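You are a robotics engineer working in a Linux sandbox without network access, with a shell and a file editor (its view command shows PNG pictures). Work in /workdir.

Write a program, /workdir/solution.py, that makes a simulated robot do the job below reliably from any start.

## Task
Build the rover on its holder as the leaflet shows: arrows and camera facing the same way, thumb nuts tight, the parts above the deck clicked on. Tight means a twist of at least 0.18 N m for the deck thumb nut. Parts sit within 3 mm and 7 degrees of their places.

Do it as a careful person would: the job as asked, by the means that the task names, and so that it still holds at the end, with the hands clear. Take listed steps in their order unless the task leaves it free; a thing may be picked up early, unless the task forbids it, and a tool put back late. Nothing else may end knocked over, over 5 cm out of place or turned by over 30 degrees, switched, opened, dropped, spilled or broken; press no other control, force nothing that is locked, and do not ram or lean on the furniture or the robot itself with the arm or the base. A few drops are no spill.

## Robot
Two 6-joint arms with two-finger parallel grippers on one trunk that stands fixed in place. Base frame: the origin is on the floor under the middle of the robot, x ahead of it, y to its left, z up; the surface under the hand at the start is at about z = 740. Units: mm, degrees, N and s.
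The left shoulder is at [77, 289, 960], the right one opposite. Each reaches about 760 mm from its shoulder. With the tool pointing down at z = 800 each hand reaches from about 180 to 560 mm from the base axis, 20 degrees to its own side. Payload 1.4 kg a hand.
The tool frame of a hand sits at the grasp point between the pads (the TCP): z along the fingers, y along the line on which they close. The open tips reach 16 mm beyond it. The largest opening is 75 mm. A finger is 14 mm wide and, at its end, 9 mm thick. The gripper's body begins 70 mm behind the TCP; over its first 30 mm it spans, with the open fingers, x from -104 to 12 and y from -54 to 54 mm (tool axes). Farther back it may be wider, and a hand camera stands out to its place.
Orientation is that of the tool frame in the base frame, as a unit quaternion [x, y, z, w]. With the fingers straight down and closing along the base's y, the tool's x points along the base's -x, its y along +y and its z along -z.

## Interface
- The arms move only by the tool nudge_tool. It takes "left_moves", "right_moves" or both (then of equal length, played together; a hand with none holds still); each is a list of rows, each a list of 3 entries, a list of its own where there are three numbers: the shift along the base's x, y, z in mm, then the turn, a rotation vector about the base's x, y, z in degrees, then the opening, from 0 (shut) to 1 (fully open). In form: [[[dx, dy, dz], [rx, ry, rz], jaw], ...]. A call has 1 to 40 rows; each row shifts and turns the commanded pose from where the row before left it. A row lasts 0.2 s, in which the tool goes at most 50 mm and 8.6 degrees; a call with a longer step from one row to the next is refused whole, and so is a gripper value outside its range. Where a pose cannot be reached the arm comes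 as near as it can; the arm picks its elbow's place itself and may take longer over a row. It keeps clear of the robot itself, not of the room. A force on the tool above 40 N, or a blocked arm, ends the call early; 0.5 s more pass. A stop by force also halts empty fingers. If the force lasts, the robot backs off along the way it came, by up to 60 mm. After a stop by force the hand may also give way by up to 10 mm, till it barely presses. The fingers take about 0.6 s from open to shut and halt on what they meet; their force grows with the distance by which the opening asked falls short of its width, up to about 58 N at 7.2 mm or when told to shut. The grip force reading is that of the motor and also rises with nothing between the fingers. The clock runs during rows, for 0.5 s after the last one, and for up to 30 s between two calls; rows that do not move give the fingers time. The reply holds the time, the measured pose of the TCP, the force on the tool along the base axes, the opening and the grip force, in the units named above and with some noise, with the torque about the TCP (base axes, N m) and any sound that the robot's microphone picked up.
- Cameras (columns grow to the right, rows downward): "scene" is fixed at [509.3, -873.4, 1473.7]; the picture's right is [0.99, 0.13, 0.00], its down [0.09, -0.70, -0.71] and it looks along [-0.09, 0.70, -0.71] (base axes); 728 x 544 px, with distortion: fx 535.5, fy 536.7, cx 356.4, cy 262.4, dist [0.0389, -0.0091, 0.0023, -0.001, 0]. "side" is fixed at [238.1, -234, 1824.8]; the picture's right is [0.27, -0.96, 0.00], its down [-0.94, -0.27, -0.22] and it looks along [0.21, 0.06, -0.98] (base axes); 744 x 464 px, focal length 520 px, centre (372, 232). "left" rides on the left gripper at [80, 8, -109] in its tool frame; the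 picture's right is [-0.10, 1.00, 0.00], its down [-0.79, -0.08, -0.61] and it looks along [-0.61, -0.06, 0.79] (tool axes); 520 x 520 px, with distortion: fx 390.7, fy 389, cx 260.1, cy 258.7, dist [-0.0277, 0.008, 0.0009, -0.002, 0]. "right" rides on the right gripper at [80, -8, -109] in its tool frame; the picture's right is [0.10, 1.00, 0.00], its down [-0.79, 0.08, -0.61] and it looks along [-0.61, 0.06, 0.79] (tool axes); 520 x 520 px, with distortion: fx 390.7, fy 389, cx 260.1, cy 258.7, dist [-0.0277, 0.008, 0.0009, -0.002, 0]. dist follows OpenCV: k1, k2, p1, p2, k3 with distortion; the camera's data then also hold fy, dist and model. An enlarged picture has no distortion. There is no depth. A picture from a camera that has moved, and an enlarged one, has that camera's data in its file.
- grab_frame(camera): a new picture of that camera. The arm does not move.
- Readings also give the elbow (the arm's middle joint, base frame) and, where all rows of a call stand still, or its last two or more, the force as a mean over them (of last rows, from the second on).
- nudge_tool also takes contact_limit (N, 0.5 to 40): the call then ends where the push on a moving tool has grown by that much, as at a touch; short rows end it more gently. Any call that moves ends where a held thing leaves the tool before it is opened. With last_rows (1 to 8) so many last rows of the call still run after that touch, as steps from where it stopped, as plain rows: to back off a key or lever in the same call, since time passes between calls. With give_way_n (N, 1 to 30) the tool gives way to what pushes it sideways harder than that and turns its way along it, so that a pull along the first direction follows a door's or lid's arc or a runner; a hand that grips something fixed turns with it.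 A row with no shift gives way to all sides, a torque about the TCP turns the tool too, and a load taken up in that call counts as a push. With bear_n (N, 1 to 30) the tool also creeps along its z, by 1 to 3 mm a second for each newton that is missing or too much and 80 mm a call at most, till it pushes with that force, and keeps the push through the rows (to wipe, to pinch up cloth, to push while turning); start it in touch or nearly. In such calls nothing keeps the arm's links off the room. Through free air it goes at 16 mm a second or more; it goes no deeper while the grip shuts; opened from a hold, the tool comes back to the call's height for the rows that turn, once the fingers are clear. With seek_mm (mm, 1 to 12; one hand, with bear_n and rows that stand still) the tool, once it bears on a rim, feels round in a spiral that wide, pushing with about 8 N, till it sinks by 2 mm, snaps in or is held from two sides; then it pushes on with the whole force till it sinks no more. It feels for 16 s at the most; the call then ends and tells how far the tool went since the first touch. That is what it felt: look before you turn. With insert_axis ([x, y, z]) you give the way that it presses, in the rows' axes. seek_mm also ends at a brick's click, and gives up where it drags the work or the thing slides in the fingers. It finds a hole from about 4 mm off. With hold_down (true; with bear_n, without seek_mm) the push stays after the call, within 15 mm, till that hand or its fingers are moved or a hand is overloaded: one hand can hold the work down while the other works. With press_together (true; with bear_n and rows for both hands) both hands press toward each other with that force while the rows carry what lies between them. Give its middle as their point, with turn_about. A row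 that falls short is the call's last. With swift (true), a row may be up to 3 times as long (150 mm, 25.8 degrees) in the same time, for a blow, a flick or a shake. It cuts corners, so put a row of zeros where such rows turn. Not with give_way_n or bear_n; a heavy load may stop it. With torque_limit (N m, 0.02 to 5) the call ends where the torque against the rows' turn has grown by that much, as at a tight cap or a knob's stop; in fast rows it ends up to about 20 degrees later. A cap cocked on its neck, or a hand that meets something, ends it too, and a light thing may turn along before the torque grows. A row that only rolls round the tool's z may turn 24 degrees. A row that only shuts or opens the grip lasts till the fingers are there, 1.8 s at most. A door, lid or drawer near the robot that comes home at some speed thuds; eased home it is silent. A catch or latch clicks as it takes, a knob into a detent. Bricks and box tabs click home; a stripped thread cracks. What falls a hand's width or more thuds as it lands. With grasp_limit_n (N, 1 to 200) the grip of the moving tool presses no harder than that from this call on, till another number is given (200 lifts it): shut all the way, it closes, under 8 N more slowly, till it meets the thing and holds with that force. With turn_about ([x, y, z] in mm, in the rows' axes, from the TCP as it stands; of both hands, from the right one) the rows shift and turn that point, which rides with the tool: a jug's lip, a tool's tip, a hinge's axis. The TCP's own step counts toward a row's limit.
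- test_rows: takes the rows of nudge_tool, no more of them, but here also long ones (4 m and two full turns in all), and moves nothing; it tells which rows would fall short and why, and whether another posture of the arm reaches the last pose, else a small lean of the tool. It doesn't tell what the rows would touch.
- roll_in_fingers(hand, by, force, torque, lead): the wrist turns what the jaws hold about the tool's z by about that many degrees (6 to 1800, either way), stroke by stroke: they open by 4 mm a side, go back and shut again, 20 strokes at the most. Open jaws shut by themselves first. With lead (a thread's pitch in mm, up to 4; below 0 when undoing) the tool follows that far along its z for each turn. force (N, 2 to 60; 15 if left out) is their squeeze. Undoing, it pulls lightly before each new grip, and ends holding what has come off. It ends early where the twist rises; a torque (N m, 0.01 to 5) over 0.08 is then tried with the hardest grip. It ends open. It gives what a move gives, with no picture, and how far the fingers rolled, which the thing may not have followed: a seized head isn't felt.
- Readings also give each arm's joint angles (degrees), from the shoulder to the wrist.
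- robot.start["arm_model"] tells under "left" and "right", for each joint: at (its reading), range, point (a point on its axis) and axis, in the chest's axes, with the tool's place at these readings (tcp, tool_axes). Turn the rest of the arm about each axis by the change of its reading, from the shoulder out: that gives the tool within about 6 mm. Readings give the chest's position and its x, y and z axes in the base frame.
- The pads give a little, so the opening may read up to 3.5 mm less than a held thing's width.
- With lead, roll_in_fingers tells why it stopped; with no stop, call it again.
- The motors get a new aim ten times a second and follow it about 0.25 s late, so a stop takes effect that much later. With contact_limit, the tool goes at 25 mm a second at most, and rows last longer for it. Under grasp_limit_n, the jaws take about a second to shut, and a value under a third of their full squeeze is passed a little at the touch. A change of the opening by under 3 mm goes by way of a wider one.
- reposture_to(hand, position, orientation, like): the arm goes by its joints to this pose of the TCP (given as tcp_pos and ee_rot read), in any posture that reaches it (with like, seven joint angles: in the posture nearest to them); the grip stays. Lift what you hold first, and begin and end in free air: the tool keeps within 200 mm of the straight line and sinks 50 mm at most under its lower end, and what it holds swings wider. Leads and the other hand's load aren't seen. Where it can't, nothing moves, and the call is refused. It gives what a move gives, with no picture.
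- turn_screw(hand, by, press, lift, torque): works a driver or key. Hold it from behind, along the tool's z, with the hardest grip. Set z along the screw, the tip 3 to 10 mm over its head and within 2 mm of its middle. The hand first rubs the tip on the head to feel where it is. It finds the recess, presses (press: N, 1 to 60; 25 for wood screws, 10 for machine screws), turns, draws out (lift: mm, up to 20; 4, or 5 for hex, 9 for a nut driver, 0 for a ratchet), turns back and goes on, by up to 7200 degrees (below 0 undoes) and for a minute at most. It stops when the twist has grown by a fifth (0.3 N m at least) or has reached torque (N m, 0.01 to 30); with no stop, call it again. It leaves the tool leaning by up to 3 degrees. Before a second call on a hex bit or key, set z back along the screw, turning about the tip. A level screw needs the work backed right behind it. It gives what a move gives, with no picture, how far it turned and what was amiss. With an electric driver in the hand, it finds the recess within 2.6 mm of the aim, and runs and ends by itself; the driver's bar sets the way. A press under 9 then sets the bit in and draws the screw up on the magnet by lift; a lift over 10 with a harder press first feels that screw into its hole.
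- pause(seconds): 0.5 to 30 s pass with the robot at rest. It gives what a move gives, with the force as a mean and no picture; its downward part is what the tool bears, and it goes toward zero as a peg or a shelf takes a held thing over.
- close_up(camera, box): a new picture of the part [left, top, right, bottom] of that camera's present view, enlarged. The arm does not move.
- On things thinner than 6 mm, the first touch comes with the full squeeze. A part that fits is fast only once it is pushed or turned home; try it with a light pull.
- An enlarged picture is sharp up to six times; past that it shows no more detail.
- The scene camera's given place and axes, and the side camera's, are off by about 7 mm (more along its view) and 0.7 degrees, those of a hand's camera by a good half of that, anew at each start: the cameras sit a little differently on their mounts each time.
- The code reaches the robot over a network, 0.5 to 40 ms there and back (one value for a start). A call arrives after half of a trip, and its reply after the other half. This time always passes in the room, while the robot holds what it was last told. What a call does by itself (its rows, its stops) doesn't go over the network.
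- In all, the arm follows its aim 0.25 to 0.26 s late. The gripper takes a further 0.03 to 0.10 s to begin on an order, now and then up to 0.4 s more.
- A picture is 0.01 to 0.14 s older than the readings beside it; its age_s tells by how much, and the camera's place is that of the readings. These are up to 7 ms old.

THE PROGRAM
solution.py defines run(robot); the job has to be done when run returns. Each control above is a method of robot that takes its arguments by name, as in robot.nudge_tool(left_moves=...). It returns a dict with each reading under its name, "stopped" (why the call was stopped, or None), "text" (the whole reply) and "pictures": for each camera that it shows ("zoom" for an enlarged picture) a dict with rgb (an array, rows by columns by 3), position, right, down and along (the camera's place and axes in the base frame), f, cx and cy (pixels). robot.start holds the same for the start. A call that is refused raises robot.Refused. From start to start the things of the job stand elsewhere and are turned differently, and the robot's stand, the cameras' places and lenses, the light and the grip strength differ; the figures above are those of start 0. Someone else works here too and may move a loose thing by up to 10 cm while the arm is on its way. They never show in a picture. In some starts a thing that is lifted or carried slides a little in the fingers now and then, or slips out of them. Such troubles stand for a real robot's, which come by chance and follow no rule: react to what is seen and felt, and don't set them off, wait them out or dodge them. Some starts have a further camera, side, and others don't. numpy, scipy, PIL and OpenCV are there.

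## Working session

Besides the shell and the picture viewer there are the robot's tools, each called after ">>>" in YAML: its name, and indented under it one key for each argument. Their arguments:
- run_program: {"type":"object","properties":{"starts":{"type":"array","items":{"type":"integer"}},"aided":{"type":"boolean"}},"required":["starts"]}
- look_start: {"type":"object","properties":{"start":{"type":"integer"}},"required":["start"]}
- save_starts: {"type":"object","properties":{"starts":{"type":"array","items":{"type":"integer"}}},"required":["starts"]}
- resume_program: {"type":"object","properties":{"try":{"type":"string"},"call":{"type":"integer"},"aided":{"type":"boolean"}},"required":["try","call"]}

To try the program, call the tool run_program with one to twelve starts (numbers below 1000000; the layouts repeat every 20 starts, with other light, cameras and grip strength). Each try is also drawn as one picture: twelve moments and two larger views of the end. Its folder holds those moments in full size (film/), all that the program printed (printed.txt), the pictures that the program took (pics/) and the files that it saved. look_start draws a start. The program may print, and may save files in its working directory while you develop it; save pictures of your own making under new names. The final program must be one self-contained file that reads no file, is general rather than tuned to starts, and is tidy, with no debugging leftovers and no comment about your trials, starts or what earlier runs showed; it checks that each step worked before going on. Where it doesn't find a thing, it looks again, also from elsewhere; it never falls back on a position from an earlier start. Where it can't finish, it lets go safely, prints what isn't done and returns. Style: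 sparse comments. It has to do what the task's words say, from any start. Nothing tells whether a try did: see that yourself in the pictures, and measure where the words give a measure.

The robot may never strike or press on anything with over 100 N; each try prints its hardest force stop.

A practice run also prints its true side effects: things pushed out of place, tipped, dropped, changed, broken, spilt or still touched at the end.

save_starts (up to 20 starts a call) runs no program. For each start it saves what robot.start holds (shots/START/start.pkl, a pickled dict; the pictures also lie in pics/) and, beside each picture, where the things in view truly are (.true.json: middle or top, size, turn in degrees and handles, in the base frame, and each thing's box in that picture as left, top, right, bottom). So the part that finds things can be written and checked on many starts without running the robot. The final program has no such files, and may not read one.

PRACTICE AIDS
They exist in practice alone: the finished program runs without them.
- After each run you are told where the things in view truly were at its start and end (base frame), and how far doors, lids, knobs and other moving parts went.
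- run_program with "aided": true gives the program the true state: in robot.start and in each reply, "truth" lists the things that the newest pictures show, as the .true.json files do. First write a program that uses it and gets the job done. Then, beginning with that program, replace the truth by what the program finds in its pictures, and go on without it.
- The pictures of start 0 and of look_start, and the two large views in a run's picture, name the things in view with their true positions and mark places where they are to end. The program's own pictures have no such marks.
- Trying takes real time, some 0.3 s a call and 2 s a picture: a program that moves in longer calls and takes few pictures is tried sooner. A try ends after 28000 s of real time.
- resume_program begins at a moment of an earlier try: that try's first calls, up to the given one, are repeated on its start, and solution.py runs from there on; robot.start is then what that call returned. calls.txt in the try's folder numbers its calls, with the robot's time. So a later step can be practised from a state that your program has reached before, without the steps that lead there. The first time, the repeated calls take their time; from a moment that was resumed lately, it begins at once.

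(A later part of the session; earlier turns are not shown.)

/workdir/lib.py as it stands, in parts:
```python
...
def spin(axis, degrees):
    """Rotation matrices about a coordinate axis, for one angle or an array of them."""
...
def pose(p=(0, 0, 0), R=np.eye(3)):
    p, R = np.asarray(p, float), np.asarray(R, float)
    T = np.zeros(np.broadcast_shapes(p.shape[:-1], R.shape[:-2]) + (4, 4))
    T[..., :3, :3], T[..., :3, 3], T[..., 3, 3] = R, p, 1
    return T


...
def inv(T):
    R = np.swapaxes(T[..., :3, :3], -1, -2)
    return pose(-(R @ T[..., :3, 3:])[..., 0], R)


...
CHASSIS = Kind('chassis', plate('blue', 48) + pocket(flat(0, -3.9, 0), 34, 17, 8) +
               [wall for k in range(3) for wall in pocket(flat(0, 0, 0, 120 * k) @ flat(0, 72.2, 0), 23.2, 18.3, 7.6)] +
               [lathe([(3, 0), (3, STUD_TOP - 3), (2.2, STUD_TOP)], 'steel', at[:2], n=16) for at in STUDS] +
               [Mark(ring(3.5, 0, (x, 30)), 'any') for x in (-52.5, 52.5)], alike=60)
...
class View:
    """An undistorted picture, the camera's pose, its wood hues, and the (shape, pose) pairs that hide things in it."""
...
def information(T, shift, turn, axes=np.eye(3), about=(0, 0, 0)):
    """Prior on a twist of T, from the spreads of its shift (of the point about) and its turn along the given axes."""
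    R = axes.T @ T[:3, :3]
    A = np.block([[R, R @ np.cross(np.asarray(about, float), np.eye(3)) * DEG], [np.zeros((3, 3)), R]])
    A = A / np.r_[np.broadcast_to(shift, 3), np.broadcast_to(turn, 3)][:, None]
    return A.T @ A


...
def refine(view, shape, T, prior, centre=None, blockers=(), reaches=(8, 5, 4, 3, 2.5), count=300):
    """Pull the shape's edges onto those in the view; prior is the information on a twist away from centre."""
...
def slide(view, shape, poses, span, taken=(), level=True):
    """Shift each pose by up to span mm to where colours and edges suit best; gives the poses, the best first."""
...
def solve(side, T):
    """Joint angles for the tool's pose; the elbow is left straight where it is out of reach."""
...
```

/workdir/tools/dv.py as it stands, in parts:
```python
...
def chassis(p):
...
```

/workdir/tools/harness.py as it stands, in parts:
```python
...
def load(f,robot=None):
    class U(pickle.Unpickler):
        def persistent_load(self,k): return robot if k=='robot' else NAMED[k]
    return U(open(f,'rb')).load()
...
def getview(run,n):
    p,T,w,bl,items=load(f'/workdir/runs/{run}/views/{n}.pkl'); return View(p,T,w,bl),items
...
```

View /workdir/v/a.png

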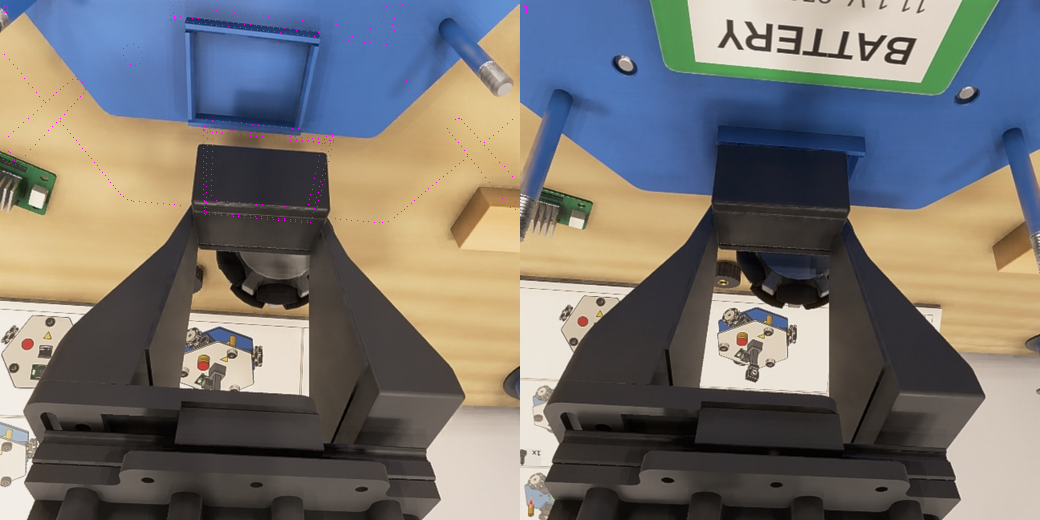

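```bash
cd /workdir && cat > /tmp/t.py <<'E'
from harness import *
import glob
v,items=getview('021_start1',136); job=load('runs/021_start1/ck126.pkl'); a=job.arms[1]
L={n:(k,kw,r) for n,k,kw,r in load('runs/021_start1/calls.pkl')}
print(L[135][2]['text'][:900]); print(L[136][2]['text'][:400])
R=np.array([x[0]+x[1] for x in L[135][1]['right_moves']]); p=np.cumsum(R,0); print((p-p[-1]+np.r_[526,-126,820,0,0,0]).round().astype(int).tolist())
q=solve(1,inv(a.home@a.errors.stand@inv(a.home))@v.T@inv(a.camera)@inv(a.errors.tip)); print(q-a.errors.zero)
best=[]
for t in range(-20,21,4):
    v2=View(dict(rgb=v.rgb,f=v.f[0],cx=v.c[0]+.5,cy=v.c[1]+.5),v.T,v.wood,v.blockers)
    T=v.T@pose(R=spin(0,t))@inv(v.T)@job.chassis.T; bl=[items[0][1]]
    T=slide(v,CHASSIS.shape,[T],40,bl,level=False)[0]; f=refine(v,CHASSIS.shape,T,information(T,30,10),blockers=bl,reaches=(25,20,14,10,8,6,4,3,2.5)); best.append((f.found,f.T))
f,T=max(best,key=lambda x:x[0]); C=job.chassis.T@inv(T)@v.T; print(f,C[:3,3],C[:3,2]); print(solve(1,inv(a.home@a.errors.stand@inv(a.home))@C@inv(a.camera)@inv(a.errors.tip))-a.errors.zero)
E
./py /tmp/t.py
```

```text
time: 242.1
left_tcp_pos: [273.7, 450.7, 981.5]
left_ee_rot: [-0.001, 1.0, 0.001, 0.008]
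left_contact_force: [0.0, 0.4, -1.5]
left_mean force: [0.24, -0.27, -1.06]
left_wrist_torque: [0.05, 0.01, 0.02]
left_finger_gap: 62.3
left_grip_force: 0.1
left_joint angles: [-30.5, 5.0, 0.0, 99.0, 75.3, 89.7, -30.4]
left_elbow: [96.8, 323.1, 1221.7]
right_tcp_pos: [525.8, -126.1, 820.5]
right_ee_rot: [0.009, 0.997, 0.025, 0.072]
right_contact_force: [5.6, 1.8, -2.0]
right_mean force: [5.57, 1.76, -1.34]
right_wrist_torque: [-0.01, 0.01, 0.0]
right_finger_gap: 44.1
right_grip_force: 53.3
right_joint angles: [18.7, 60.8, 0.0, 48.6, 61.9, 89.9, 19.7]
right_elbow: [299.6, -219.7, 1088.3]
right joints allow a turn about the tool's z of: [100.0, -140.0]
chest position: [0.0, -0.0, 960.2]
chest axes: [[1.0, 0.0, 0.0], [0.0, 1.0, 0.0], [0.0, 0.0, 1.0]]
0.97 times; it has an f, cx and cy of its own
[[379, 180, 819, 5, -14, 31], [372, 166, 839, 3, -12, 31], [361, 147, 862, 0, -10, 31], [370, 138, 875, 0, -9, 31], [394, 122, 875, 1, -9, 28], [411, 99, 875, 0, -8, 26], [427, 75, 875, -1, -6, 23], [441, 51, 876, -1, -5, 21], [454, 25, 877, -2, -3, 18], [465, 0, 877, -2, -1, 15], [475, -27, 878, -3, 0, 13], [484, -54, 879, -3, 2, 10], [491, -81, 880, -3, 4, 7], [500, -108, 880, -2, 5, 4], [523, -128, 878, -1, 2, 1], [552, -128, 853, 1, -3, 0], [551, -117, 827, 2, -5, 0], [526, -126, 820, 0, 0, 0], [526, -126, 820, 0, 0, 0], [526, -126, 820, 0, 0, 0], [526, -126, 820, 0, 0, 0]]
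[18.58 60.86 48.75 62.2  89.91 19.61]
0.7829487 [ 439.76 -136.66  934.18] [ 0.76  0.05 -0.65]
[18.43 59.3  45.92 60.19 89.63 18.83]
```

```bash
cd /workdir && ls -la . src tools dev && wc -l src/* && cat src/10_base.py src/20_shape.py
```

```text
.:
total 144
drwxr-xr-x 11 agent agent  4096 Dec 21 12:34 .
drwxr-xr-x 22 root  root   4096 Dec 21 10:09 ..
drwxr-xr-x  2 agent agent  4096 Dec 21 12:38 __pycache__
drwxr-xr-x  2 agent agent  4096 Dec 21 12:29 dev
-rw-r--r--  1 agent agent 85913 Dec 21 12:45 lib.py
drwxr-xr-x  2 agent agent  4096 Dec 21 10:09 pics
-rwxr-xr-x  1 agent agent   147 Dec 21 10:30 py
-rw-r--r--  1 agent agent    14 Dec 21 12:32 resume.txt
drwxr-xr-x 42 agent agent  4096 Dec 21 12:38 runs
drwxr-xr-x 26 agent agent  4096 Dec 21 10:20 shots
-rw-r--r--  1 agent agent   270 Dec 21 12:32 solution.py
drwxr-xr-x  2 agent agent  4096 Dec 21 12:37 src
drwxr-xr-x  3 agent agent  4096 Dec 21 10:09 start0
drwxr-xr-x  3 agent agent  4096 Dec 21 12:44 tools
drwxr-xr-x  2 agent agent  4096 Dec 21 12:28 v

dev:
total 56
drwxr-xr-x  2 agent agent  4096 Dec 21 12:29 .
drwxr-xr-x 11 agent agent  4096 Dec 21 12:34 ..
-rw-r--r--  1 agent agent 13382 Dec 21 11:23 cal2.pkl
-rw-r--r--  1 agent agent  2976 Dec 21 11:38 collect.py
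-rw-r--r--  1 agent agent   964 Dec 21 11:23 d.py
-rw-r--r--  1 agent agent   837 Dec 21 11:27 f.py
-rw-r--r--  1 agent agent  1021 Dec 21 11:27 fitp.py
-rw-r--r--  1 agent agent  1969 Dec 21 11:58 ident.py
-rw-r--r--  1 agent agent  3414 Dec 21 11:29 models.py
-rw-r--r--  1 agent agent  1841 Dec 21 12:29 plans.py
-rw-r--r--  1 agent agent  2205 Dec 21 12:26 stock.py

src:
total 112
drwxr-xr-x  2 agent agent  4096 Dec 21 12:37 .
drwxr-xr-x 11 agent agent  4096 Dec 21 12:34 ..
-rw-r--r--  1 agent agent  2244 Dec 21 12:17 10_base.py
-rw-r--r--  1 agent agent  7113 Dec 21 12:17 20_shape.py
-rw-r--r--  1 agent agent  8097 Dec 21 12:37 25_parts.py
-rw-r--r--  1 agent agent 13577 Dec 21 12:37 30_fit.py
-rw-r--r--  1 agent agent  6375 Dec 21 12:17 35_table.py
-rw-r--r--  1 agent agent 11701 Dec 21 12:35 40_arm.py
-rw-r--r--  1 agent agent  4535 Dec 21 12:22 45_world.py
-rw-r--r--  1 agent agent 14067 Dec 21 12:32 50_plan.py
-rw-r--r--  1 agent agent  2166 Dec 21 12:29 55_steps.py
-rw-r--r--  1 agent agent  6347 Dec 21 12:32 60_survey.py
-rw-r--r--  1 agent agent  8191 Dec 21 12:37 70_skills.py
-rw-r--r--  1 agent agent  1500 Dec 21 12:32 80_main.py

tools:
total 56
drwxr-xr-x  3 agent agent 4096 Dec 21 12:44 .
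drwxr-xr-x 11 agent agent 4096 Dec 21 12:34 ..
drwxr-xr-x  2 agent agent 4096 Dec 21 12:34 __pycache__
-rwxr-xr-x  1 agent agent   47 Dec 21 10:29 build.sh
-rw-r--r--  1 agent agent  504 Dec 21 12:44 calls.py
-rw-r--r--  1 agent agent 3218 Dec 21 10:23 dev0.py
-rw-r--r--  1 agent agent 7922 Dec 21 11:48 dv.py
-rw-r--r--  1 agent agent 2993 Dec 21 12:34 harness.py
-rw-r--r--  1 agent agent 1177 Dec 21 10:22 kin0.py
-rw-r--r--  1 agent agent  320 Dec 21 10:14 lay.py
-rw-r--r--  1 agent agent  771 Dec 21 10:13 mont.py
-rw-r--r--  1 agent agent  902 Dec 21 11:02 plot.py
-rw-r--r--  1 agent agent  368 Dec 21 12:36 show.py
   87 src/10_base.py
  137 src/20_shape.py
  141 src/25_parts.py
  260 src/30_fit.py
  128 src/35_table.py
  228 src/40_arm.py
   96 src/45_world.py
  274 src/50_plan.py
   45 src/55_steps.py
  140 src/60_survey.py
  174 src/70_skills.py
   33 src/80_main.py
 1743 total
"""Builds the rover: finds the parts by fitting their shapes to camera pictures, then fits them in the leaflet's order."""
import functools
import itertools

import cv2
import numpy as np
from scipy.ndimage import distance_transform_edt
from scipy.optimize import least_squares
from scipy.spatial import ConvexHull, cKDTree
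from scipy.spatial.transform import Rotation

TABLE = 740.0
UP = np.array([0.0, 0.0, 1.0])
DEG = np.pi / 180


# ---------------------------------------------------------------- poses

def spin(axis, degrees):
    """Rotation matrices about a coordinate axis, for one angle or an array of them."""
    a = np.asarray(degrees, float) * DEG
    i, j = (axis + 1) % 3, (axis + 2) % 3
    R = np.zeros(a.shape + (3, 3))
    R[..., axis, axis] = 1
    R[..., i, i] = R[..., j, j] = np.cos(a)
    R[..., j, i] = np.sin(a)
    R[..., i, j] = -np.sin(a)
    return R


def pose(p=(0, 0, 0), R=np.eye(3)):
    p, R = np.asarray(p, float), np.asarray(R, float)
    T = np.zeros(np.broadcast_shapes(p.shape[:-1], R.shape[:-2]) + (4, 4))
    T[..., :3, :3], T[..., :3, 3], T[..., 3, 3] = R, p, 1
    return T


def flat(x, y, z, yaw=0.0):
    return pose((x, y, z), spin(2, yaw))


def inv(T):
    R = np.swapaxes(T[..., :3, :3], -1, -2)
    return pose(-(R @ T[..., :3, 3:])[..., 0], R)


def apply(T, X):
    return np.asarray(X, float) @ np.swapaxes(T[..., :3, :3], -1, -2) + (T[:3, 3] if T.ndim == 2 else T[..., None, :3, 3])


def shifted(T, d):
    T = T.copy()
    T[..., :3, 3] += d
    return T


def twist_pose(v):
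    """Pose from a shift in mm and a rotation vector in degrees."""
    v = np.asarray(v, float)
    return pose(v[..., :3], Rotation.from_rotvec(v[..., 3:] * DEG).as_matrix())


def pose_twist(T):
    return np.concatenate([T[..., :3, 3], Rotation.from_matrix(T[..., :3, :3]).as_rotvec() / DEG], -1)


def yaw_of(T):
    return np.arctan2(T[1, 0] - T[0, 1], T[0, 0] + T[1, 1]) / DEG


def angle(a, b):
    return np.arccos(np.clip(np.sum(unit(a) * unit(b), -1), -1, 1)) / DEG


def norm(v):
    return np.linalg.norm(v, axis=-1)


def unit(v):
    v = np.asarray(v, float)
    return v / np.maximum(norm(v), 1e-9)[..., None]


def wrap(a, period=360.0):
    return (a + period / 2) % period - period / 2


# ---------------------------------------------------------------- shapes

COLOURS = ['wood', 'black', 'grey', 'white', 'steel', 'green', 'blue', 'red', 'yellow', 'beech', 'any']


class Solid:
    """A convex piece of one colour. Its edges are 'all' used, only the 'outline', that of its 'walls', or 'none'."""

    def __init__(self, points, colour, edges='all'):
        hull = ConvexHull(np.asarray(points, float))
        self.points, self.colour, self.kind = hull.points[hull.vertices], colour, edges
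        self.planes = np.unique(hull.equations.round(5), axis=0)
        self.faces = np.concatenate([hull.points[hull.simplices], hull.equations[:, None, :3]], 1)
        face, side = np.nonzero(hull.neighbors > np.arange(len(hull.simplices))[:, None])
        a, b = hull.equations[face, :3], hull.equations[hull.neighbors[face, side], :3]
        ends = [hull.points[hull.simplices[face, (side + k) % 3]] for k in (1, 2)]
        bend = angle(a, b)
        level = np.maximum(np.abs(a[:, 2]), np.abs(b[:, 2])) > 0.9999
        keep = (bend > 0.3) & (edges != 'none') & ~(level & (edges == 'walls'))
        self.edges = np.stack(ends + [a, b], 1)[keep]
        self.sharp = (bend[keep] > 40) & (edges == 'all')

    def moved(self, T):
        return Solid(apply(T, self.points), self.colour, self.kind)


class Mark:
    """A closed line on a flat face: the rim of a hole or of a printed patch."""

    def __init__(self, points, colour, normal=UP):
        self.points, self.colour, self.normal = np.asarray(points, float), colour, np.asarray(normal, float)
        n = np.tile(self.normal, (len(self.points), 1))
        self.edges = np.stack([self.points, np.roll(self.points, -1, 0), n, n], 1)
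        self.sharp = np.ones(len(n), bool)

    def moved(self, T):
        return Mark(apply(T, self.points), self.colour, T[:3, :3] @ self.normal)


def ring(r, z, at=(0, 0), n=32):
    a = np.arange(n) * 2 * np.pi / n
    r = r / np.sqrt(np.cos(np.pi / n))
    return np.c_[at[0] + r * np.cos(a), at[1] + r * np.sin(a), np.full(n, float(z))]


def square(hx, hy, z, at=(0, 0)):
    return np.array([[at[0] + i * hx, at[1] + j * hy, z] for i, j in ((1, 1), (-1, 1), (-1, -1), (1, -1))], float)


def lathe(profile, colour, at=(0, 0), edges='all', n=32):
    return Solid(np.vstack([ring(r, z, at, n) for r, z in profile]), colour, edges)


def block(hx, hy, z0, z1, colour, at=(0, 0), round_=0.0, edges='all'):
    corners = np.vstack([square(hx - round_, hy - round_, z, at) for z in (z0 + round_, z1 - round_)])
    if round_:
        signs = np.sign(corners - corners.mean(0))
        steps = unit([s for s in itertools.product((0, 1), repeat=3) if any(s)])
        corners = (corners[:, None] + 1.04 * round_ * signs[:, None] * steps).reshape(-1, 3)
        corners = np.clip(corners, [at[0] - hx, at[1] - hy, z0], [at[0] + hx, at[1] + hy, z1])
    return Solid(corners, colour, 'outline' if round_ and edges == 'all' else edges)


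class Shape:
    """Solids and marks that move as one body."""

    def __init__(self, pieces):
        self.pieces = pieces
        self.solids = [p for p in pieces if isinstance(p, Solid)]
        self.edges = np.concatenate([p.edges for p in pieces])
        self.sharp = np.concatenate([p.sharp for p in pieces])
        owner = np.concatenate([np.full(len(p.edges), i) for i, p in enumerate(pieces)])
        self.middles = np.array([p.points.mean(0) for p in pieces])[owner]
        self.colours = np.array([COLOURS.index(p.colour) for p in pieces])[owner]
        self.points = np.vstack([s.points for s in self.solids])
        self.centre = (self.points.min(0) + self.points.max(0)) / 2
        self.radius = norm(self.points - self.centre).max()
        self.balls = np.array([[*s.points.mean(0), norm(s.points - s.points.mean(0)).max()] for s in self.solids])

    @functools.lru_cache(maxsize=None)
    def skin(self, spacing):
        """Points spread over the surface, with their normals and colours."""
        faces = np.concatenate([s.faces for s in self.solids])
        colours = np.concatenate([np.full(len(s.faces), COLOURS.index(s.colour)) for s in self.solids])
        sides = faces[:, 1:3] - faces[:, :1]
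        area = np.cumsum(norm(np.cross(sides[:, 0], sides[:, 1]))) / 2
        k = np.searchsorted(area, np.arange(0, area[-1], spacing ** 2))
        u = np.arange(len(k))[:, None] * [0.7548777, 0.5698403] % 1
        u = np.where(u.sum(1, keepdims=True) > 1, 1 - u, u)
        X, normals, colours = faces[k, 0] + np.einsum('ij,ijk->ik', u, sides[k]), faces[k, 3], colours[k]
        for mark in self.pieces:
            if isinstance(mark, Mark):
                sense = np.cross(mark.edges[:, 1] - mark.points, X[:, None] - mark.points) @ mark.normal
                on = (np.abs((X - mark.points[0]) @ mark.normal) < 0.2) & (np.abs(np.sign(sense).sum(1)) == len(mark.points))
                colours[on] = COLOURS.index(mark.colour)
        bare = self.gap(X + 0.3 * normals) > 0
        return X[bare], normals[bare], colours[bare]

    @functools.lru_cache(maxsize=None)
    def cloud(self, spacing):
        """Corners and surface points, for keeping clear of."""
        X, normals, _ = self.skin(spacing)
        X = np.vstack([self.points, X[normals[:, 2] > -0.9] if self.radius > 80 else X])
        return X[np.unique(np.floor(X / (0.6 * spacing)), axis=0, return_index=True)[1]]

    def hides(self, eye, X, grow=-0.15):
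        """Which of the points X lie behind or inside the body, seen from eye."""
        rays, to = X - eye, self.balls[:, :3] - eye
        near = np.sum(to * to, 1)[:, None] - (to @ unit(rays).T) ** 2 < (self.balls[:, 3:] + max(grow, 0)) ** 2
        out = np.zeros(len(X), bool)
        for k in np.nonzero(near.any(1))[0]:
            planes, which = self.solids[k].planes, np.nonzero(near[k] & ~out)[0]
            room = grow - planes[:, :3] @ eye - planes[:, 3]
            rate = (planes[:, :3] / (room[:, None] + 1e-9)) @ rays[which].T
            enter = rate[room < 0].min(0, initial=np.inf)
            out[which] = (enter > 1) & (enter > rate[room >= 0].max(0, initial=0))
        return out

    def gap(self, X):
        """Roughly how far the points X are from the body; below zero inside it."""
        return np.min([(X @ s.planes[:, :3].T + s.planes[:, 3]).max(-1) for s in self.solids], 0)


class Field:
    """The distance to a shape, looked up on a grid; it levels off at the margin."""

    def __init__(self, shape, cell, margin):
        self.low, self.cell = shape.points.min(0) - margin, cell
        axes = [np.arange(low, high + margin, cell) for low, high in zip(self.low, shape.points.max(0))]
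        outside = np.array([shape.gap(layer) > cell / 4 for layer in np.stack(np.meshgrid(*axes, indexing='ij'), -1)])
        self.values = np.minimum(cell * distance_transform_edt(outside), margin - cell).astype(np.float32)

    def __call__(self, X):
        index = (X * np.float32(1 / self.cell) + np.float32(0.5 - self.low / self.cell)).astype(np.int32)
        return self.values.take(np.ravel_multi_index(np.moveaxis(index, -1, 0), self.values.shape, mode='clip'))
```

```bash
cd /workdir && cat src/25_parts.py src/30_fit.py
```

```text
# ---------------------------------------------------------------- the kit

X_AXIS, Y_AXIS = np.eye(3)[:2]
Z_TO_Y = pose(R=spin(0, -90))
PLATE = 4.0
CHASSIS_TOP = TABLE + 28
STUDS = [spin(2, way)[:, 0] * 87 for way in (270, 30, 150)]
STUD_TOP = 55.0
DECK_TOP = 44.0
PINS = [(i * 22, 52 + j * 14) for i in (-1, 1) for j in (-1, 1)]


def plate(colour, arrow):
    """The six-sided plate of chassis and deck, its top at z = 0, its arrow pointing along -y."""
    rim = []
    for k in range(6):
        sides = spin(2, [90 + 60 * k, 150 + 60 * k])[:, :2, 0]
        corner = np.linalg.solve(sides, np.roll([95, 103], k) - 6.2)
        rim += list(corner + 6.2 * spin(2, np.linspace(90, 150, 4) + 60 * k)[:, :2, 0])
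    return [Solid([[x, y, z] for x, y in rim for z in (0, -PLATE)], colour),
            Mark([[-11, -arrow, 0.1], [11, -arrow, 0.1], [0, -arrow - 20, 0.1]], 'yellow')]


def pocket(T, hx, hy, height):
    walls = []
    for k, (a, b) in enumerate([(hx, hy), (hy, hx)] * 2):
        section = ((b, 0), (b + 2.65, 0), (b + 2.65, height), (b + 1.4, height), (b, height - 2.1))
        wall = Solid([[x, y, z] for x in (-a - 2.65, a + 2.65) for y, z in section], 'blue')
        walls.append(wall.moved(T @ flat(0, 0, 0, 90 * k)))
    return walls


def peg(half, z0, z1, colour, at=(0, 0)):
    return Solid(np.vstack([square(half, half, z0, at), square(half, half, z1 - 2.4, at),
                            square(half - 1.2, half - 1.2, z1, at)]), colour)


def drive_pieces():
    def axle(y):
        return pose((-11, y, 12.45)) @ Z_TO_Y

    roller = lathe([(2.9, -8.5), (4.5, -3), (4.5, 3), (2.9, 8.5)], 'black', edges='outline', n=10)
    roller = roller.moved(pose((23.15, 0, 0), spin(0, 90)))
    spoke = block(4.7, 2.7, -2.9, 2.9, 'white', (20.7, 0), edges='outline')
    pieces = [block(22.4, 17.4, 0, 24.7, 'black', round_=1.5),
              lathe([(3.7, 17.4), (3.7, 27.8)], 'yellow', edges='walls', n=12).moved(axle(0)),
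              lathe([(18.45, 27.8), (18.45, 46.9)], 'white', n=24).moved(axle(0))]
    for k in range(12):
        row = axle(32.9 if k % 2 else 42.9) @ flat(0, 0, 0, 30 * k)
        pieces += [roller.moved(row), spoke.moved(row @ flat(0, 0, 0, 30))]
    return pieces


def finger(side, gap):
    levels = ((15.4, -7.3, 2.75, 0.2, 2.5), (-11.2, -28.4, 7.6, 0.7, 4), (-58.5, -78, 27.1, 5.3, 10))
    cuts = [[[x, side * (gap / 2 + y), z] for x, y in ((6.8, 0), (6.8, front), (back, inner), (back, outer))]
            for z, back, front, inner, outer in levels]
    return [Solid(cuts[k] + cuts[k + 1], 'black', 'walls') for k in (0, 1)]


@functools.lru_cache(maxsize=None)
def hand_shape(gap):
    """What a hand's camera sees of that hand."""
    return Shape(finger(-1, gap) + finger(1, gap) + [block(58, max(54, gap / 2 + 27), -100, -55, 'black', (-46, 0), edges='none')])


FINGER = Shape(finger(1, 0) + [block(7, 4.5, -20, 16, 'black', (0, 4.5))])
BODY = Shape([block(58, 54, -100, -58, 'black', (-46, 0)), lathe([(38, -100), (38, -205)], 'black', (-44, 0), n=8),
              block(45, 14, -116, -100, 'black', (30, 0)),
              block(13, 25, -26, 1, 'black').moved(pose((80, 0, -109), spin(1, -37.6)))])


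class Kind:
    """A sort of thing: its shape, the ways down in which it can rest, and the turns that leave it the same or alike."""

    def __init__(self, name, pieces, downs=(-UP,), period=360, alike=0, two_ended=False):
        self.name, self.shape, self.period, self.alike = name, Shape(pieces), period, alike
        self.colour = pieces[0].colour
        self.downs = unit(downs)
        self.twins = pose(R=spin(2, np.arange(0, 360, period or 15)))
        if two_ended:
            self.twins = np.vstack([self.twins, self.twins @ pose(2 * self.shape.centre, spin(0, 180))])

    def resting(self, down, x=0.0, y=0.0, yaw=0.0):
        """Its pose with its middle over a place on the table."""
        lean = np.cross(down, -UP)
        axis = unit(lean) if norm(lean) > 1e-6 else X_AXIS
        R = spin(2, yaw) @ Rotation.from_rotvec(axis * angle(down, -UP) * DEG).as_matrix()
        middle = R @ self.shape.centre
        return pose((x - middle[0], y - middle[1], TABLE - (self.shape.points @ R[2]).min()), R)


CHASSIS = Kind('chassis', plate('blue', 48) + pocket(flat(0, -3.9, 0), 34, 17, 8) +
               [wall for k in range(3) for wall in pocket(flat(0, 0, 0, 120 * k) @ flat(0, 72.2, 0), 23.2, 18.3, 7.6)] +
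               [lathe([(3, 0), (3, STUD_TOP - 3), (2.2, STUD_TOP)], 'steel', at[:2], n=16) for at in STUDS] +
               [Mark(ring(3.5, 0, (x, 30)), 'any') for x in (-52.5, 52.5)], alike=60)
DECK = Kind('deck', plate('white', 40) + [Mark(ring(3.5, 0, at[:2]), 'any') for at in STUDS] +
            [peg(8, 0, 23, 'white', (0, -2)), peg(4.5, 0, 10, 'white', (50, -22))] +
            [lathe([(3.55, 0), (3.55, 4)], 'yellow', at, n=16) for at in PINS] +
            [lathe([(1.6, 4), (1.6, 9.5), (0.9, 11)], 'yellow', at, n=12) for at in PINS], alike=60)
BATTERY = Kind('battery', [block(32.7, 15.85, 0, 24, 'green', round_=2.4), Mark(square(25.1, 11.1, 24.05), 'white')],
               (-UP, UP, Y_AXIS, -Y_AXIS, X_AXIS, -X_AXIS), 180)
DRIVE = Kind('wheel drive', drive_pieces(),
             ((0, -0.33, -0.94), (0, -0.33, 0.94), -Y_AXIS, Y_AXIS, (-0.94, -0.33, 0), (0.99, 0.1, 0)))
SPACER = Kind('spacer', [lathe([(8, 0), (8, 40)], 'yellow'), Mark(ring(3.55, 40), 'any'), Mark(ring(3.55, 0), 'any', -UP)],
              (-UP, X_AXIS), 0, two_ended=True)
NUT = Kind('thumb nut', [lathe([(13.75, 2), (13.75, 14.4)], 'black', edges='outline'),
                         lathe([(8, 0), (8, 2)], 'black', edges='none', n=12),
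                         Mark(ring(4.75, 14.45), 'yellow'), Mark(ring(3.2, 14.45), 'any')], (-UP, UP, X_AXIS), 0)
BUTTON = Kind('stop button', [lathe([(15.05, 0), (15.05, 16.25)], 'yellow'),
                              lathe([(14.5, 19.8), (15.5, 20.8), (15.5, 26.7), (13.2, 28.8), (7.7, 30.4), (1, 31)], 'red',
                                    edges='outline')], (-UP, UP, X_AXIS), 0)
BOARD = Kind('driver board', [block(28, 20, 0, 1.4, 'green'), block(9.7, 10, 1.4, 17.9, 'steel')] +
             [block(4, 7, 1.4, 7.7, 'white', (x, 0)) for x in (-22.1, 22.1)] +
             [block(11.3, 2, 1.4, 2.7, 'black', (0, y)) for y in (-15.5, 15.5)] +
             [Mark(ring(2.07, 1.4, (x, y - 52), 16), 'any') for x, y in PINS],
             (-UP, UP, (0, 0.86, 0.52), (0, -0.86, 0.52)), 180)
MAST = Kind('mast', [block(17, 17, 0, 30, 'grey', round_=2.9), block(8, 8, 28, 86.2, 'grey', round_=1.3),
                     peg(4.5, 86.2, 95.2, 'grey')], (-UP, X_AXIS, (0.98, 0, 0.19)), 90)
CAMERA = Kind('camera', [block(12.6, 12.6, 0, 16.8, 'black', round_=2), block(17, 8, 16.8, 46, 'black', (0, 2.4), 2),
                         lathe([(7, -13.5), (7, -5.6)], 'black', n=20).moved(pose((0, 0, 31.6)) @ Z_TO_Y)],
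              (-UP, UP, X_AXIS, -X_AXIS, (0, 1, 0.07), -Y_AXIS), alike=180)
REST = Kind('wheel rest', [block(115, 20, 0, 20, 'wood')], period=180)
KIT = {BATTERY: 1, DRIVE: 3, SPACER: 3, NUT: 3, BUTTON: 1, BOARD: 1, MAST: 1, CAMERA: 1}

# Where each part can be pinched: the point, the axis along which the fingers close, the width, and a cost.
PINCHES = {
    BATTERY: [((0, 0, 18), Y_AXIS, 31.7, 0), ((0, 0, 12), Y_AXIS, 31.7, 0.1), ((0, 0, 18), X_AXIS, 65.4, 1.5),
              ((0, 0, 12), UP, 24, 0.2)],
    DRIVE: [((0, 7, 17.5), X_AXIS, 44.8, 0), ((0, -3, 17.5), X_AXIS, 44.8, 0.3), ((-11, 14.8, 17.5), Y_AXIS, 64.5, 0.7),
            ((-11, 37.9, 14), X_AXIS, 55, 1.0), ((4, 5, 12.35), UP, 24.7, 0.2)],
    SPACER: [((0, 0, 29), Y_AXIS, 16, 0), ((0, 0, 20), Y_AXIS, 16, 0.15)],
    DECK: [((0, -2, 11.5), X_AXIS, 16, 0), ((0, -2, 11.5), Y_AXIS, 16, 0)],
    NUT: [((0, 0, 10.5), Y_AXIS, 27.5, 0)],
    BUTTON: [((0, 0, 11), Y_AXIS, 30.5, 0), ((0, 0, 16), Y_AXIS, 30.5, 0.4)],
    BOARD: [((0, 0, 12.5), Y_AXIS, 20, 0), ((0, 0, 14), X_AXIS, 19.4, 0.4)],
    MAST: [((0, 0, 66), Y_AXIS, 16, 0), ((0, 0, 50), Y_AXIS, 16, 0.1), ((0, 0, 20), Y_AXIS, 34, 0.3)],
    CAMERA: [((0, 2.4, 30), X_AXIS, 34, 0), ((0, -1.5, 31.6), Y_AXIS, 23.9, 0.5)],
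}


# ---------------------------------------------------------------- fitting shapes to pictures

def ramp(x, low, high):
    return np.clip((x - low) / (high - low), 0, 1)


def hues(rgb):
    """Red against green, green against blue, and brightness, all as logarithms."""
    t = np.log(cv2.GaussianBlur(rgb.astype(np.float32), (0, 0), 0.8) + 8)
    return np.stack([t[..., 0] - t[..., 1], t[..., 1] - t[..., 2], t[..., 1]], -1)


def wood_hue(pictures):
    """The table's hues as one camera shows them."""
    h = np.vstack([hues(p['rgb'])[::4, ::4].reshape(-1, 3) for p in pictures])
    h = h[(h[:, 0] > 0.03) & (h[:, 0] < 0.3) & (h[:, 1] > 0.15) & (h[:, 1] < 0.5) & (h[:, 2] > 4.6)]
    return np.median(h, 0) if len(h) > 200 else np.array([0.13, 0.28, 5.2])


class View:
    """An undistorted picture, the camera's pose, its wood hues, and the (shape, pose) pairs that hide things in it."""

    def __init__(self, picture, T, wood, blockers=()):
        self.rgb, self.T, self.wood, self.blockers = picture['rgb'], T, wood, list(blockers)
        self.f = np.array([picture['f'], picture.get('fy', picture['f'])], float)
        self.c = np.array([picture['cx'], picture['cy']]) - 0.5
        self.size = np.array(self.rgb.shape[1::-1])
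        self.cache = {}

    def project(self, X):
        C = apply(inv(self.T), X)
        return C[..., :2] / np.maximum(C[..., 2:], 1.0) * self.f + self.c

    def rays(self, uv):
        d = (np.asarray(uv, float) - self.c) / self.f
        return np.concatenate([d, np.ones(d.shape[:-1] + (1,))], -1) @ self.T[:3, :3].T

    def at_height(self, uv, z):
        d = self.rays(uv)
        return self.T[:3, 3] + d * ((z - self.T[2, 3]) / np.minimum(d[..., 2:], -1e-3))

    def scale(self, X):
        return self.f[0] / max(apply(inv(self.T), X)[2], 1.0)

    def inside(self, uv, margin=0):
        return np.all((uv >= margin) & (uv <= self.size - 1 - margin), -1)

    def hidden(self, X, blockers=(), grow=1.0):
        out = np.zeros(len(X), bool)
        for shape, T in self.blockers + list(blockers):
            back = inv(T)
            out |= shape.hides(apply(back, self.T[:3, 3]), apply(back, X), grow)
        return out

    def cover(self, items, grow=0):
        """The pixels that the (shape, pose) pairs take up."""
        mask = np.zeros(self.rgb.shape[:2], np.uint8)
        for shape, T in items:
            for solid in shape.solids:
                X = apply(T, solid.points)
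                X = X[apply(inv(self.T), X)[:, 2] > 5]
                if len(X) > 2:
                    corners = self.project(X).clip(-9999, 9999).round().astype(np.int32)
                    cv2.fillConvexPoly(mask, cv2.convexHull(corners), 1)
        return cv2.dilate(mask, np.ones((2 * grow + 1,) * 2, np.uint8)) > 0

    def shares(self):
        """How far each pixel could be each of the colours, from 0 to 1."""
        if 'shares' not in self.cache:
            a, b, light = np.moveaxis(hues(self.rgb) - self.wood.astype(np.float32), -1, 0)
            woody = (np.abs(a) < 0.07) & (np.abs(b) < 0.06) & (light > -0.6)
            light = light - (np.percentile(light[woody], 65) - 0.04 if woody.mean() > 0.08 else 0)
            green, blue, red = ramp(-a, 0.2, 0.32) * ramp(b, -0.25, -0.1), ramp(-b, 0.42, 0.55), ramp(a, 0.25, 0.45)
            yellow = ramp(b - 2 * a.clip(max=0), 0.15, 0.25) * ramp(b, -0.08, 0) * ramp(a, -0.25, -0.18) * (1 - red)
            plain = np.clip(1 - green - blue - red - yellow, 0, 1)
            dark, pale = ramp(-light, 0.6, 0.9), ramp(-b, 0.07, 0.15)
            wood = plain * (1 - pale) * (1 - dark)
            self.cache['shares'] = np.array([
                wood, plain * np.maximum(dark, pale * ramp(-light, 0.15, 0.45)),
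                plain * pale * ramp(light, -1.2, -0.9) * ramp(-light, -0.2, 0.05), plain * pale * ramp(light, -1.05, -0.65),
                plain - wood, green, blue, red, yellow, wood * ramp(b + a, 0.1, 0.16), np.ones_like(a)], np.float32)
        return self.cache['shares']

    def tones(self, blur):
        """The picture in a space where steps of hue count more than steps of shade."""
        if blur not in self.cache:
            t = np.log(cv2.GaussianBlur(self.rgb.astype(np.float32), (0, 0), blur) + 40)
            self.cache[blur] = t @ np.array([[0.4, 1.1, -0.8], [0.4, -1.1, -0.8], [0.2, 0, 1.6]], np.float32)
        return self.cache[blur]

    def contrast(self, blur):
        """Edge strength from 0 to 1 in eight directions, widened by about blur pixels."""
        if ('edges', blur) not in self.cache:
            fine = max(0.8, blur / 3)
            t = self.tones(fine)
            gx, gy = (cv2.Sobel(t, cv2.CV_32F, *d, scale=fine / 3) for d in ((1, 0), (0, 1)))
            xx, xy, yy = (cv2.transform(product, np.ones((1, 3))) for product in (gx * gx, gx * gy, gy * gy))
            maps = []
            for c, s in spin(2, np.arange(8) * 22.5)[:, :2, 0].tolist():
                along = xx * (c * c) + xy * (2 * c * s) + yy * (s * s)
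                share = along / (xx + yy + 1e-6)
                m = along / (along + 0.02) * share * share * share
                m = cv2.dilate(m, cv2.getStructuringElement(cv2.MORPH_ELLIPSE, (int(blur) | 1,) * 2))
                maps.append(cv2.GaussianBlur(m, (0, 0), blur / 2))
            self.cache['edges', blur] = np.array(maps)
        return self.cache['edges', blur]


def look_up(image, uv):
    maps = uv.reshape(-1, 2).astype(np.float32)
    pad = -len(maps) % 256
    maps = np.vstack([maps, np.zeros((pad, 2), np.float32)]).reshape(-1, 256, 2)
    out = cv2.remap(image, maps, None, cv2.INTER_LINEAR, borderMode=cv2.BORDER_REPLICATE)
    return out.reshape((-1,) + image.shape[2:])[:uv.size // 2].reshape(uv.shape[:-1] + image.shape[2:])


def pick_pixels(view, maps, which, uv):
    u, v = (np.clip(uv[..., i].round().astype(int), 0, view.size[i] - 1) for i in (0, 1))
    return maps[which, v, u]


def edge_points(view, shape, T, count=300, blockers=(), margin=3):
    """Points on the visible edges: place in the shape, pixel, outward normal in the picture, colour."""
    eye = apply(inv(T), view.T[:3, 3])
    E = shape.edges
    front = np.einsum('ij,ikj->ik', eye - E[:, 0], E[:, 2:]) > 0
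    use = np.nonzero((front[:, 0] != front[:, 1]) | (front.all(1) & shape.sharp))[0]
    ends = view.project(apply(T, E[use, :2].reshape(-1, 3))).reshape(-1, 2, 2)
    lengths = norm(np.diff(ends.clip(-100, view.size + 100), axis=1)[:, 0]) + 1e-6
    total = np.cumsum(lengths)
    s = np.arange(0.5, total[-1], max(2.0, total[-1] / (2 * count))) if len(use) else np.zeros(0)
    k = np.searchsorted(total, s)
    X = E[use[k], 1] + (E[use[k], 0] - E[use[k], 1]) * ((total[k] - s) / lengths[k])[:, None]
    uv = view.project(apply(T, X))
    keep = np.nonzero(view.inside(uv, margin))[0]
    keep = keep[~view.hidden(apply(T, X[keep]), blockers)]
    keep = keep[~shape.hides(eye, X[keep])]
    k, X, uv = k[keep], X[keep], uv[keep]
    normal = unit((ends[k, 1] - ends[k, 0])[:, ::-1] * [1, -1])
    outward = np.sum(normal * (uv - view.project(apply(T, shape.middles[use[k]]))), 1)
    return X, uv, normal * np.where(outward < 0, -1, 1)[:, None], shape.colours[use[k]]


def face_points(view, shape, T, fineness=10):
    """Points on the faces turned to the camera: place in the world, colour, and the area in mm2 that each shows."""
    spacing = shape.radius / fineness
    X, normals, colours = shape.skin(spacing)
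    eye = apply(inv(T), view.T[:3, 3])
    facing = np.sum(normals * unit(eye - X), 1)
    keep = np.nonzero((facing > 0.05) & (colours != COLOURS.index('any')))[0]
    keep = keep[~shape.hides(eye, X[keep])]
    return apply(T, X[keep]), colours[keep], facing[keep] * spacing ** 2


def find_edges(view, uv, normal, colours, reach):
    """The offset along each normal to the likeliest edge within reach, and how clear that edge is."""
    step = max(0.5, reach / 12)
    blur = 0.8 if step < 1.2 else 1.6
    s = np.arange(-int((reach + 2) / step), int((reach + 2) / step) + 1) * step
    line = uv[:, None] + s[:, None] * normal[:, None]
    side = normal[:, None, ::-1] * [1, -1]
    tones = view.tones(blur)
    g = norm(sum(look_up(tones, line + k * side + normal[:, None] * blur) -
                 look_up(tones, line + k * side - normal[:, None] * blur) for k in (-2, 0, 2)) / 3)
    peak = np.zeros_like(g, bool)
    peak[:, 1:-1] = (g[:, 1:-1] >= g[:, :-2]) & (g[:, 1:-1] > g[:, 2:])
    within = pick_pixels(view, view.shares(), colours[:, None], line - 2 * normal[:, None])
    clear = g * g / (g * g + 0.012) * peak * view.inside(line, 1) * (0.3 + 0.7 * within)
    best = np.argmax(clear * np.sqrt(g) * np.exp(-(s / reach) ** 2), 1).clip(1, len(s) - 2)
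    a, b, c = (g[np.arange(len(g)), best + k] for k in (-1, 0, 1))
    fine = np.clip((a - c) / np.minimum(2 * (a - 2 * b + c), -1e-6), -0.5, 0.5)
    return s[best] + fine * step, clear[np.arange(len(g)), best]


def pixel_slopes(view, T, X, normal):
    """How the points move along their normals as the pose twists (in its own axes)."""
    M = inv(view.T) @ T
    C = apply(M, X)
    n = normal * view.f
    d = (np.c_[n, -np.sum(n * C[:, :2], 1) / C[:, 2]] / C[:, 2:]) @ M[:3, :3]
    return np.c_[d, np.cross(X, d) * DEG]


def information(T, shift, turn, axes=np.eye(3), about=(0, 0, 0)):
    """Prior on a twist of T, from the spreads of its shift (of the point about) and its turn along the given axes."""
    R = axes.T @ T[:3, :3]
    A = np.block([[R, R @ np.cross(np.asarray(about, float), np.eye(3)) * DEG], [np.zeros((3, 3)), R]])
    A = A / np.r_[np.broadcast_to(shift, 3), np.broadcast_to(turn, 3)][:, None]
    return A.T @ A


class Fit:
    """A fitted pose, the picture's information on it, and the shares of its edges found, colours matched, faces seen."""

    def __init__(self, view, shape, T, blockers=(), info=np.zeros((6, 6)), found=0.0):
        self.T, self.info, self.found = T, info, found
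        X, colours, area = face_points(view, shape, T)
        uv = view.project(X)
        shown = area * (view.inside(uv) & ~view.hidden(X, blockers))
        self.area = shown.sum()
        self.seen = self.area / max(area.sum(), 1)
        self.match = shown @ pick_pixels(view, view.shares(), colours, uv) / max(self.area, 1)
        self.score = self.found * self.match


def refine(view, shape, T, prior, centre=None, blockers=(), reaches=(8, 5, 4, 3, 2.5), count=300):
    """Pull the shape's edges onto those in the view; prior is the information on a twist away from centre."""
    centre = T if centre is None else centre
    for reach in reaches:
        X, uv, normal, colours = edge_points(view, shape, T, count, blockers)
        if len(X) < 8:
            return Fit(view, shape, T, blockers)
        offset, clear = find_edges(view, uv, normal, colours, reach)
        J = pixel_slopes(view, T, X, normal)
        away, step = pose_twist(inv(centre) @ T), np.zeros(6)
        for width in np.array([1, 0.6, 0.4, 0.3]) * reach + 0.3:
            w = clear * min(1, 40 / len(X)) / (1 + ((offset - J @ step) / width) ** 2) ** 2 / (0.4 + 0.08 * reach) ** 2
            info = J.T @ (J * w[:, None])
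            step = np.linalg.solve(info + prior, J.T @ (w * offset) - prior @ away)
        T = T @ twist_pose(step)
    near = np.abs(offset - J @ step) < np.clip(0.4 * view.scale(T[:3, 3]), 1.0, 2.0)
    return Fit(view, shape, T, blockers, info, np.mean(np.minimum(2 * clear, 1) * near))


def slide(view, shape, poses, span, taken=(), level=True):
    """Shift each pose by up to span mm to where colours and edges suit best; gives the poses, the best first."""
    scale = view.scale(apply(poses[0], shape.centre))
    step = int(np.clip(max(span * scale / 16, shape.radius * scale / 50), 1, 8))
    n = max(1, int(span * scale / step))
    g = np.arange(-n, n + 1) * step
    blank = view.cover(view.blockers + list(taken))[::step, ::step]

    def windows(maps, unknown):
        maps = np.pad(np.where(blank, np.float32(unknown), maps[:, ::step, ::step]),
                      [(0, 0)] + [(2 * n + 1, 2 * n + 1)] * 2, constant_values=unknown)
        return np.lib.stride_tricks.sliding_window_view(maps, (2 * n + 1,) * 2, (1, 2))

    def gather(maps, which, uv, weights):
        u, v = np.clip(np.round(uv / step).astype(int) + n + 1, 0, np.array(maps.shape[2:0:-1]) - 1).T
        return np.einsum('i,ijk->jk', (weights / weights.sum()).astype(np.float32), maps[which, v, u])

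    shares, edges = windows(view.shares(), 0.45), windows(view.contrast(min(2 * step, 8)), 0.1)
    bare = View(dict(rgb=view.rgb, f=view.f[0], fy=view.f[1], cx=view.c[0] + 0.5, cy=view.c[1] + 0.5), view.T, view.wood)
    results = []
    for T in poses:
        X, colours, area = face_points(view, shape, T, 7)
        _, uv, normal, _ = edge_points(bare, shape, T, 100, margin=-span * scale)
        if len(uv) < 8 or not len(X):
            continue
        which = np.round(np.arctan2(normal[:, 1], normal[:, 0]) * 8 / np.pi).astype(int) % 8
        score = gather(edges, which, uv, np.ones(len(uv))) + gather(shares, colours, view.project(X), area)
        score *= 1 - 0.03 * (g[:, None] ** 2 + g ** 2) / (span * scale) ** 2
        j, i = np.unravel_index(np.argmax(score), score.shape)
        middle = apply(T, shape.centre)
        across = view.T[:3, :3] @ [g[i], g[j], 0] / view.scale(middle)
        moved = view.at_height(view.project(middle + across), middle[2]) - middle if level else across
        results.append((score[j, i], shifted(T, moved)))
    return [T for _, T in sorted(results, key=lambda r: -r[0])] or list(poses)
```

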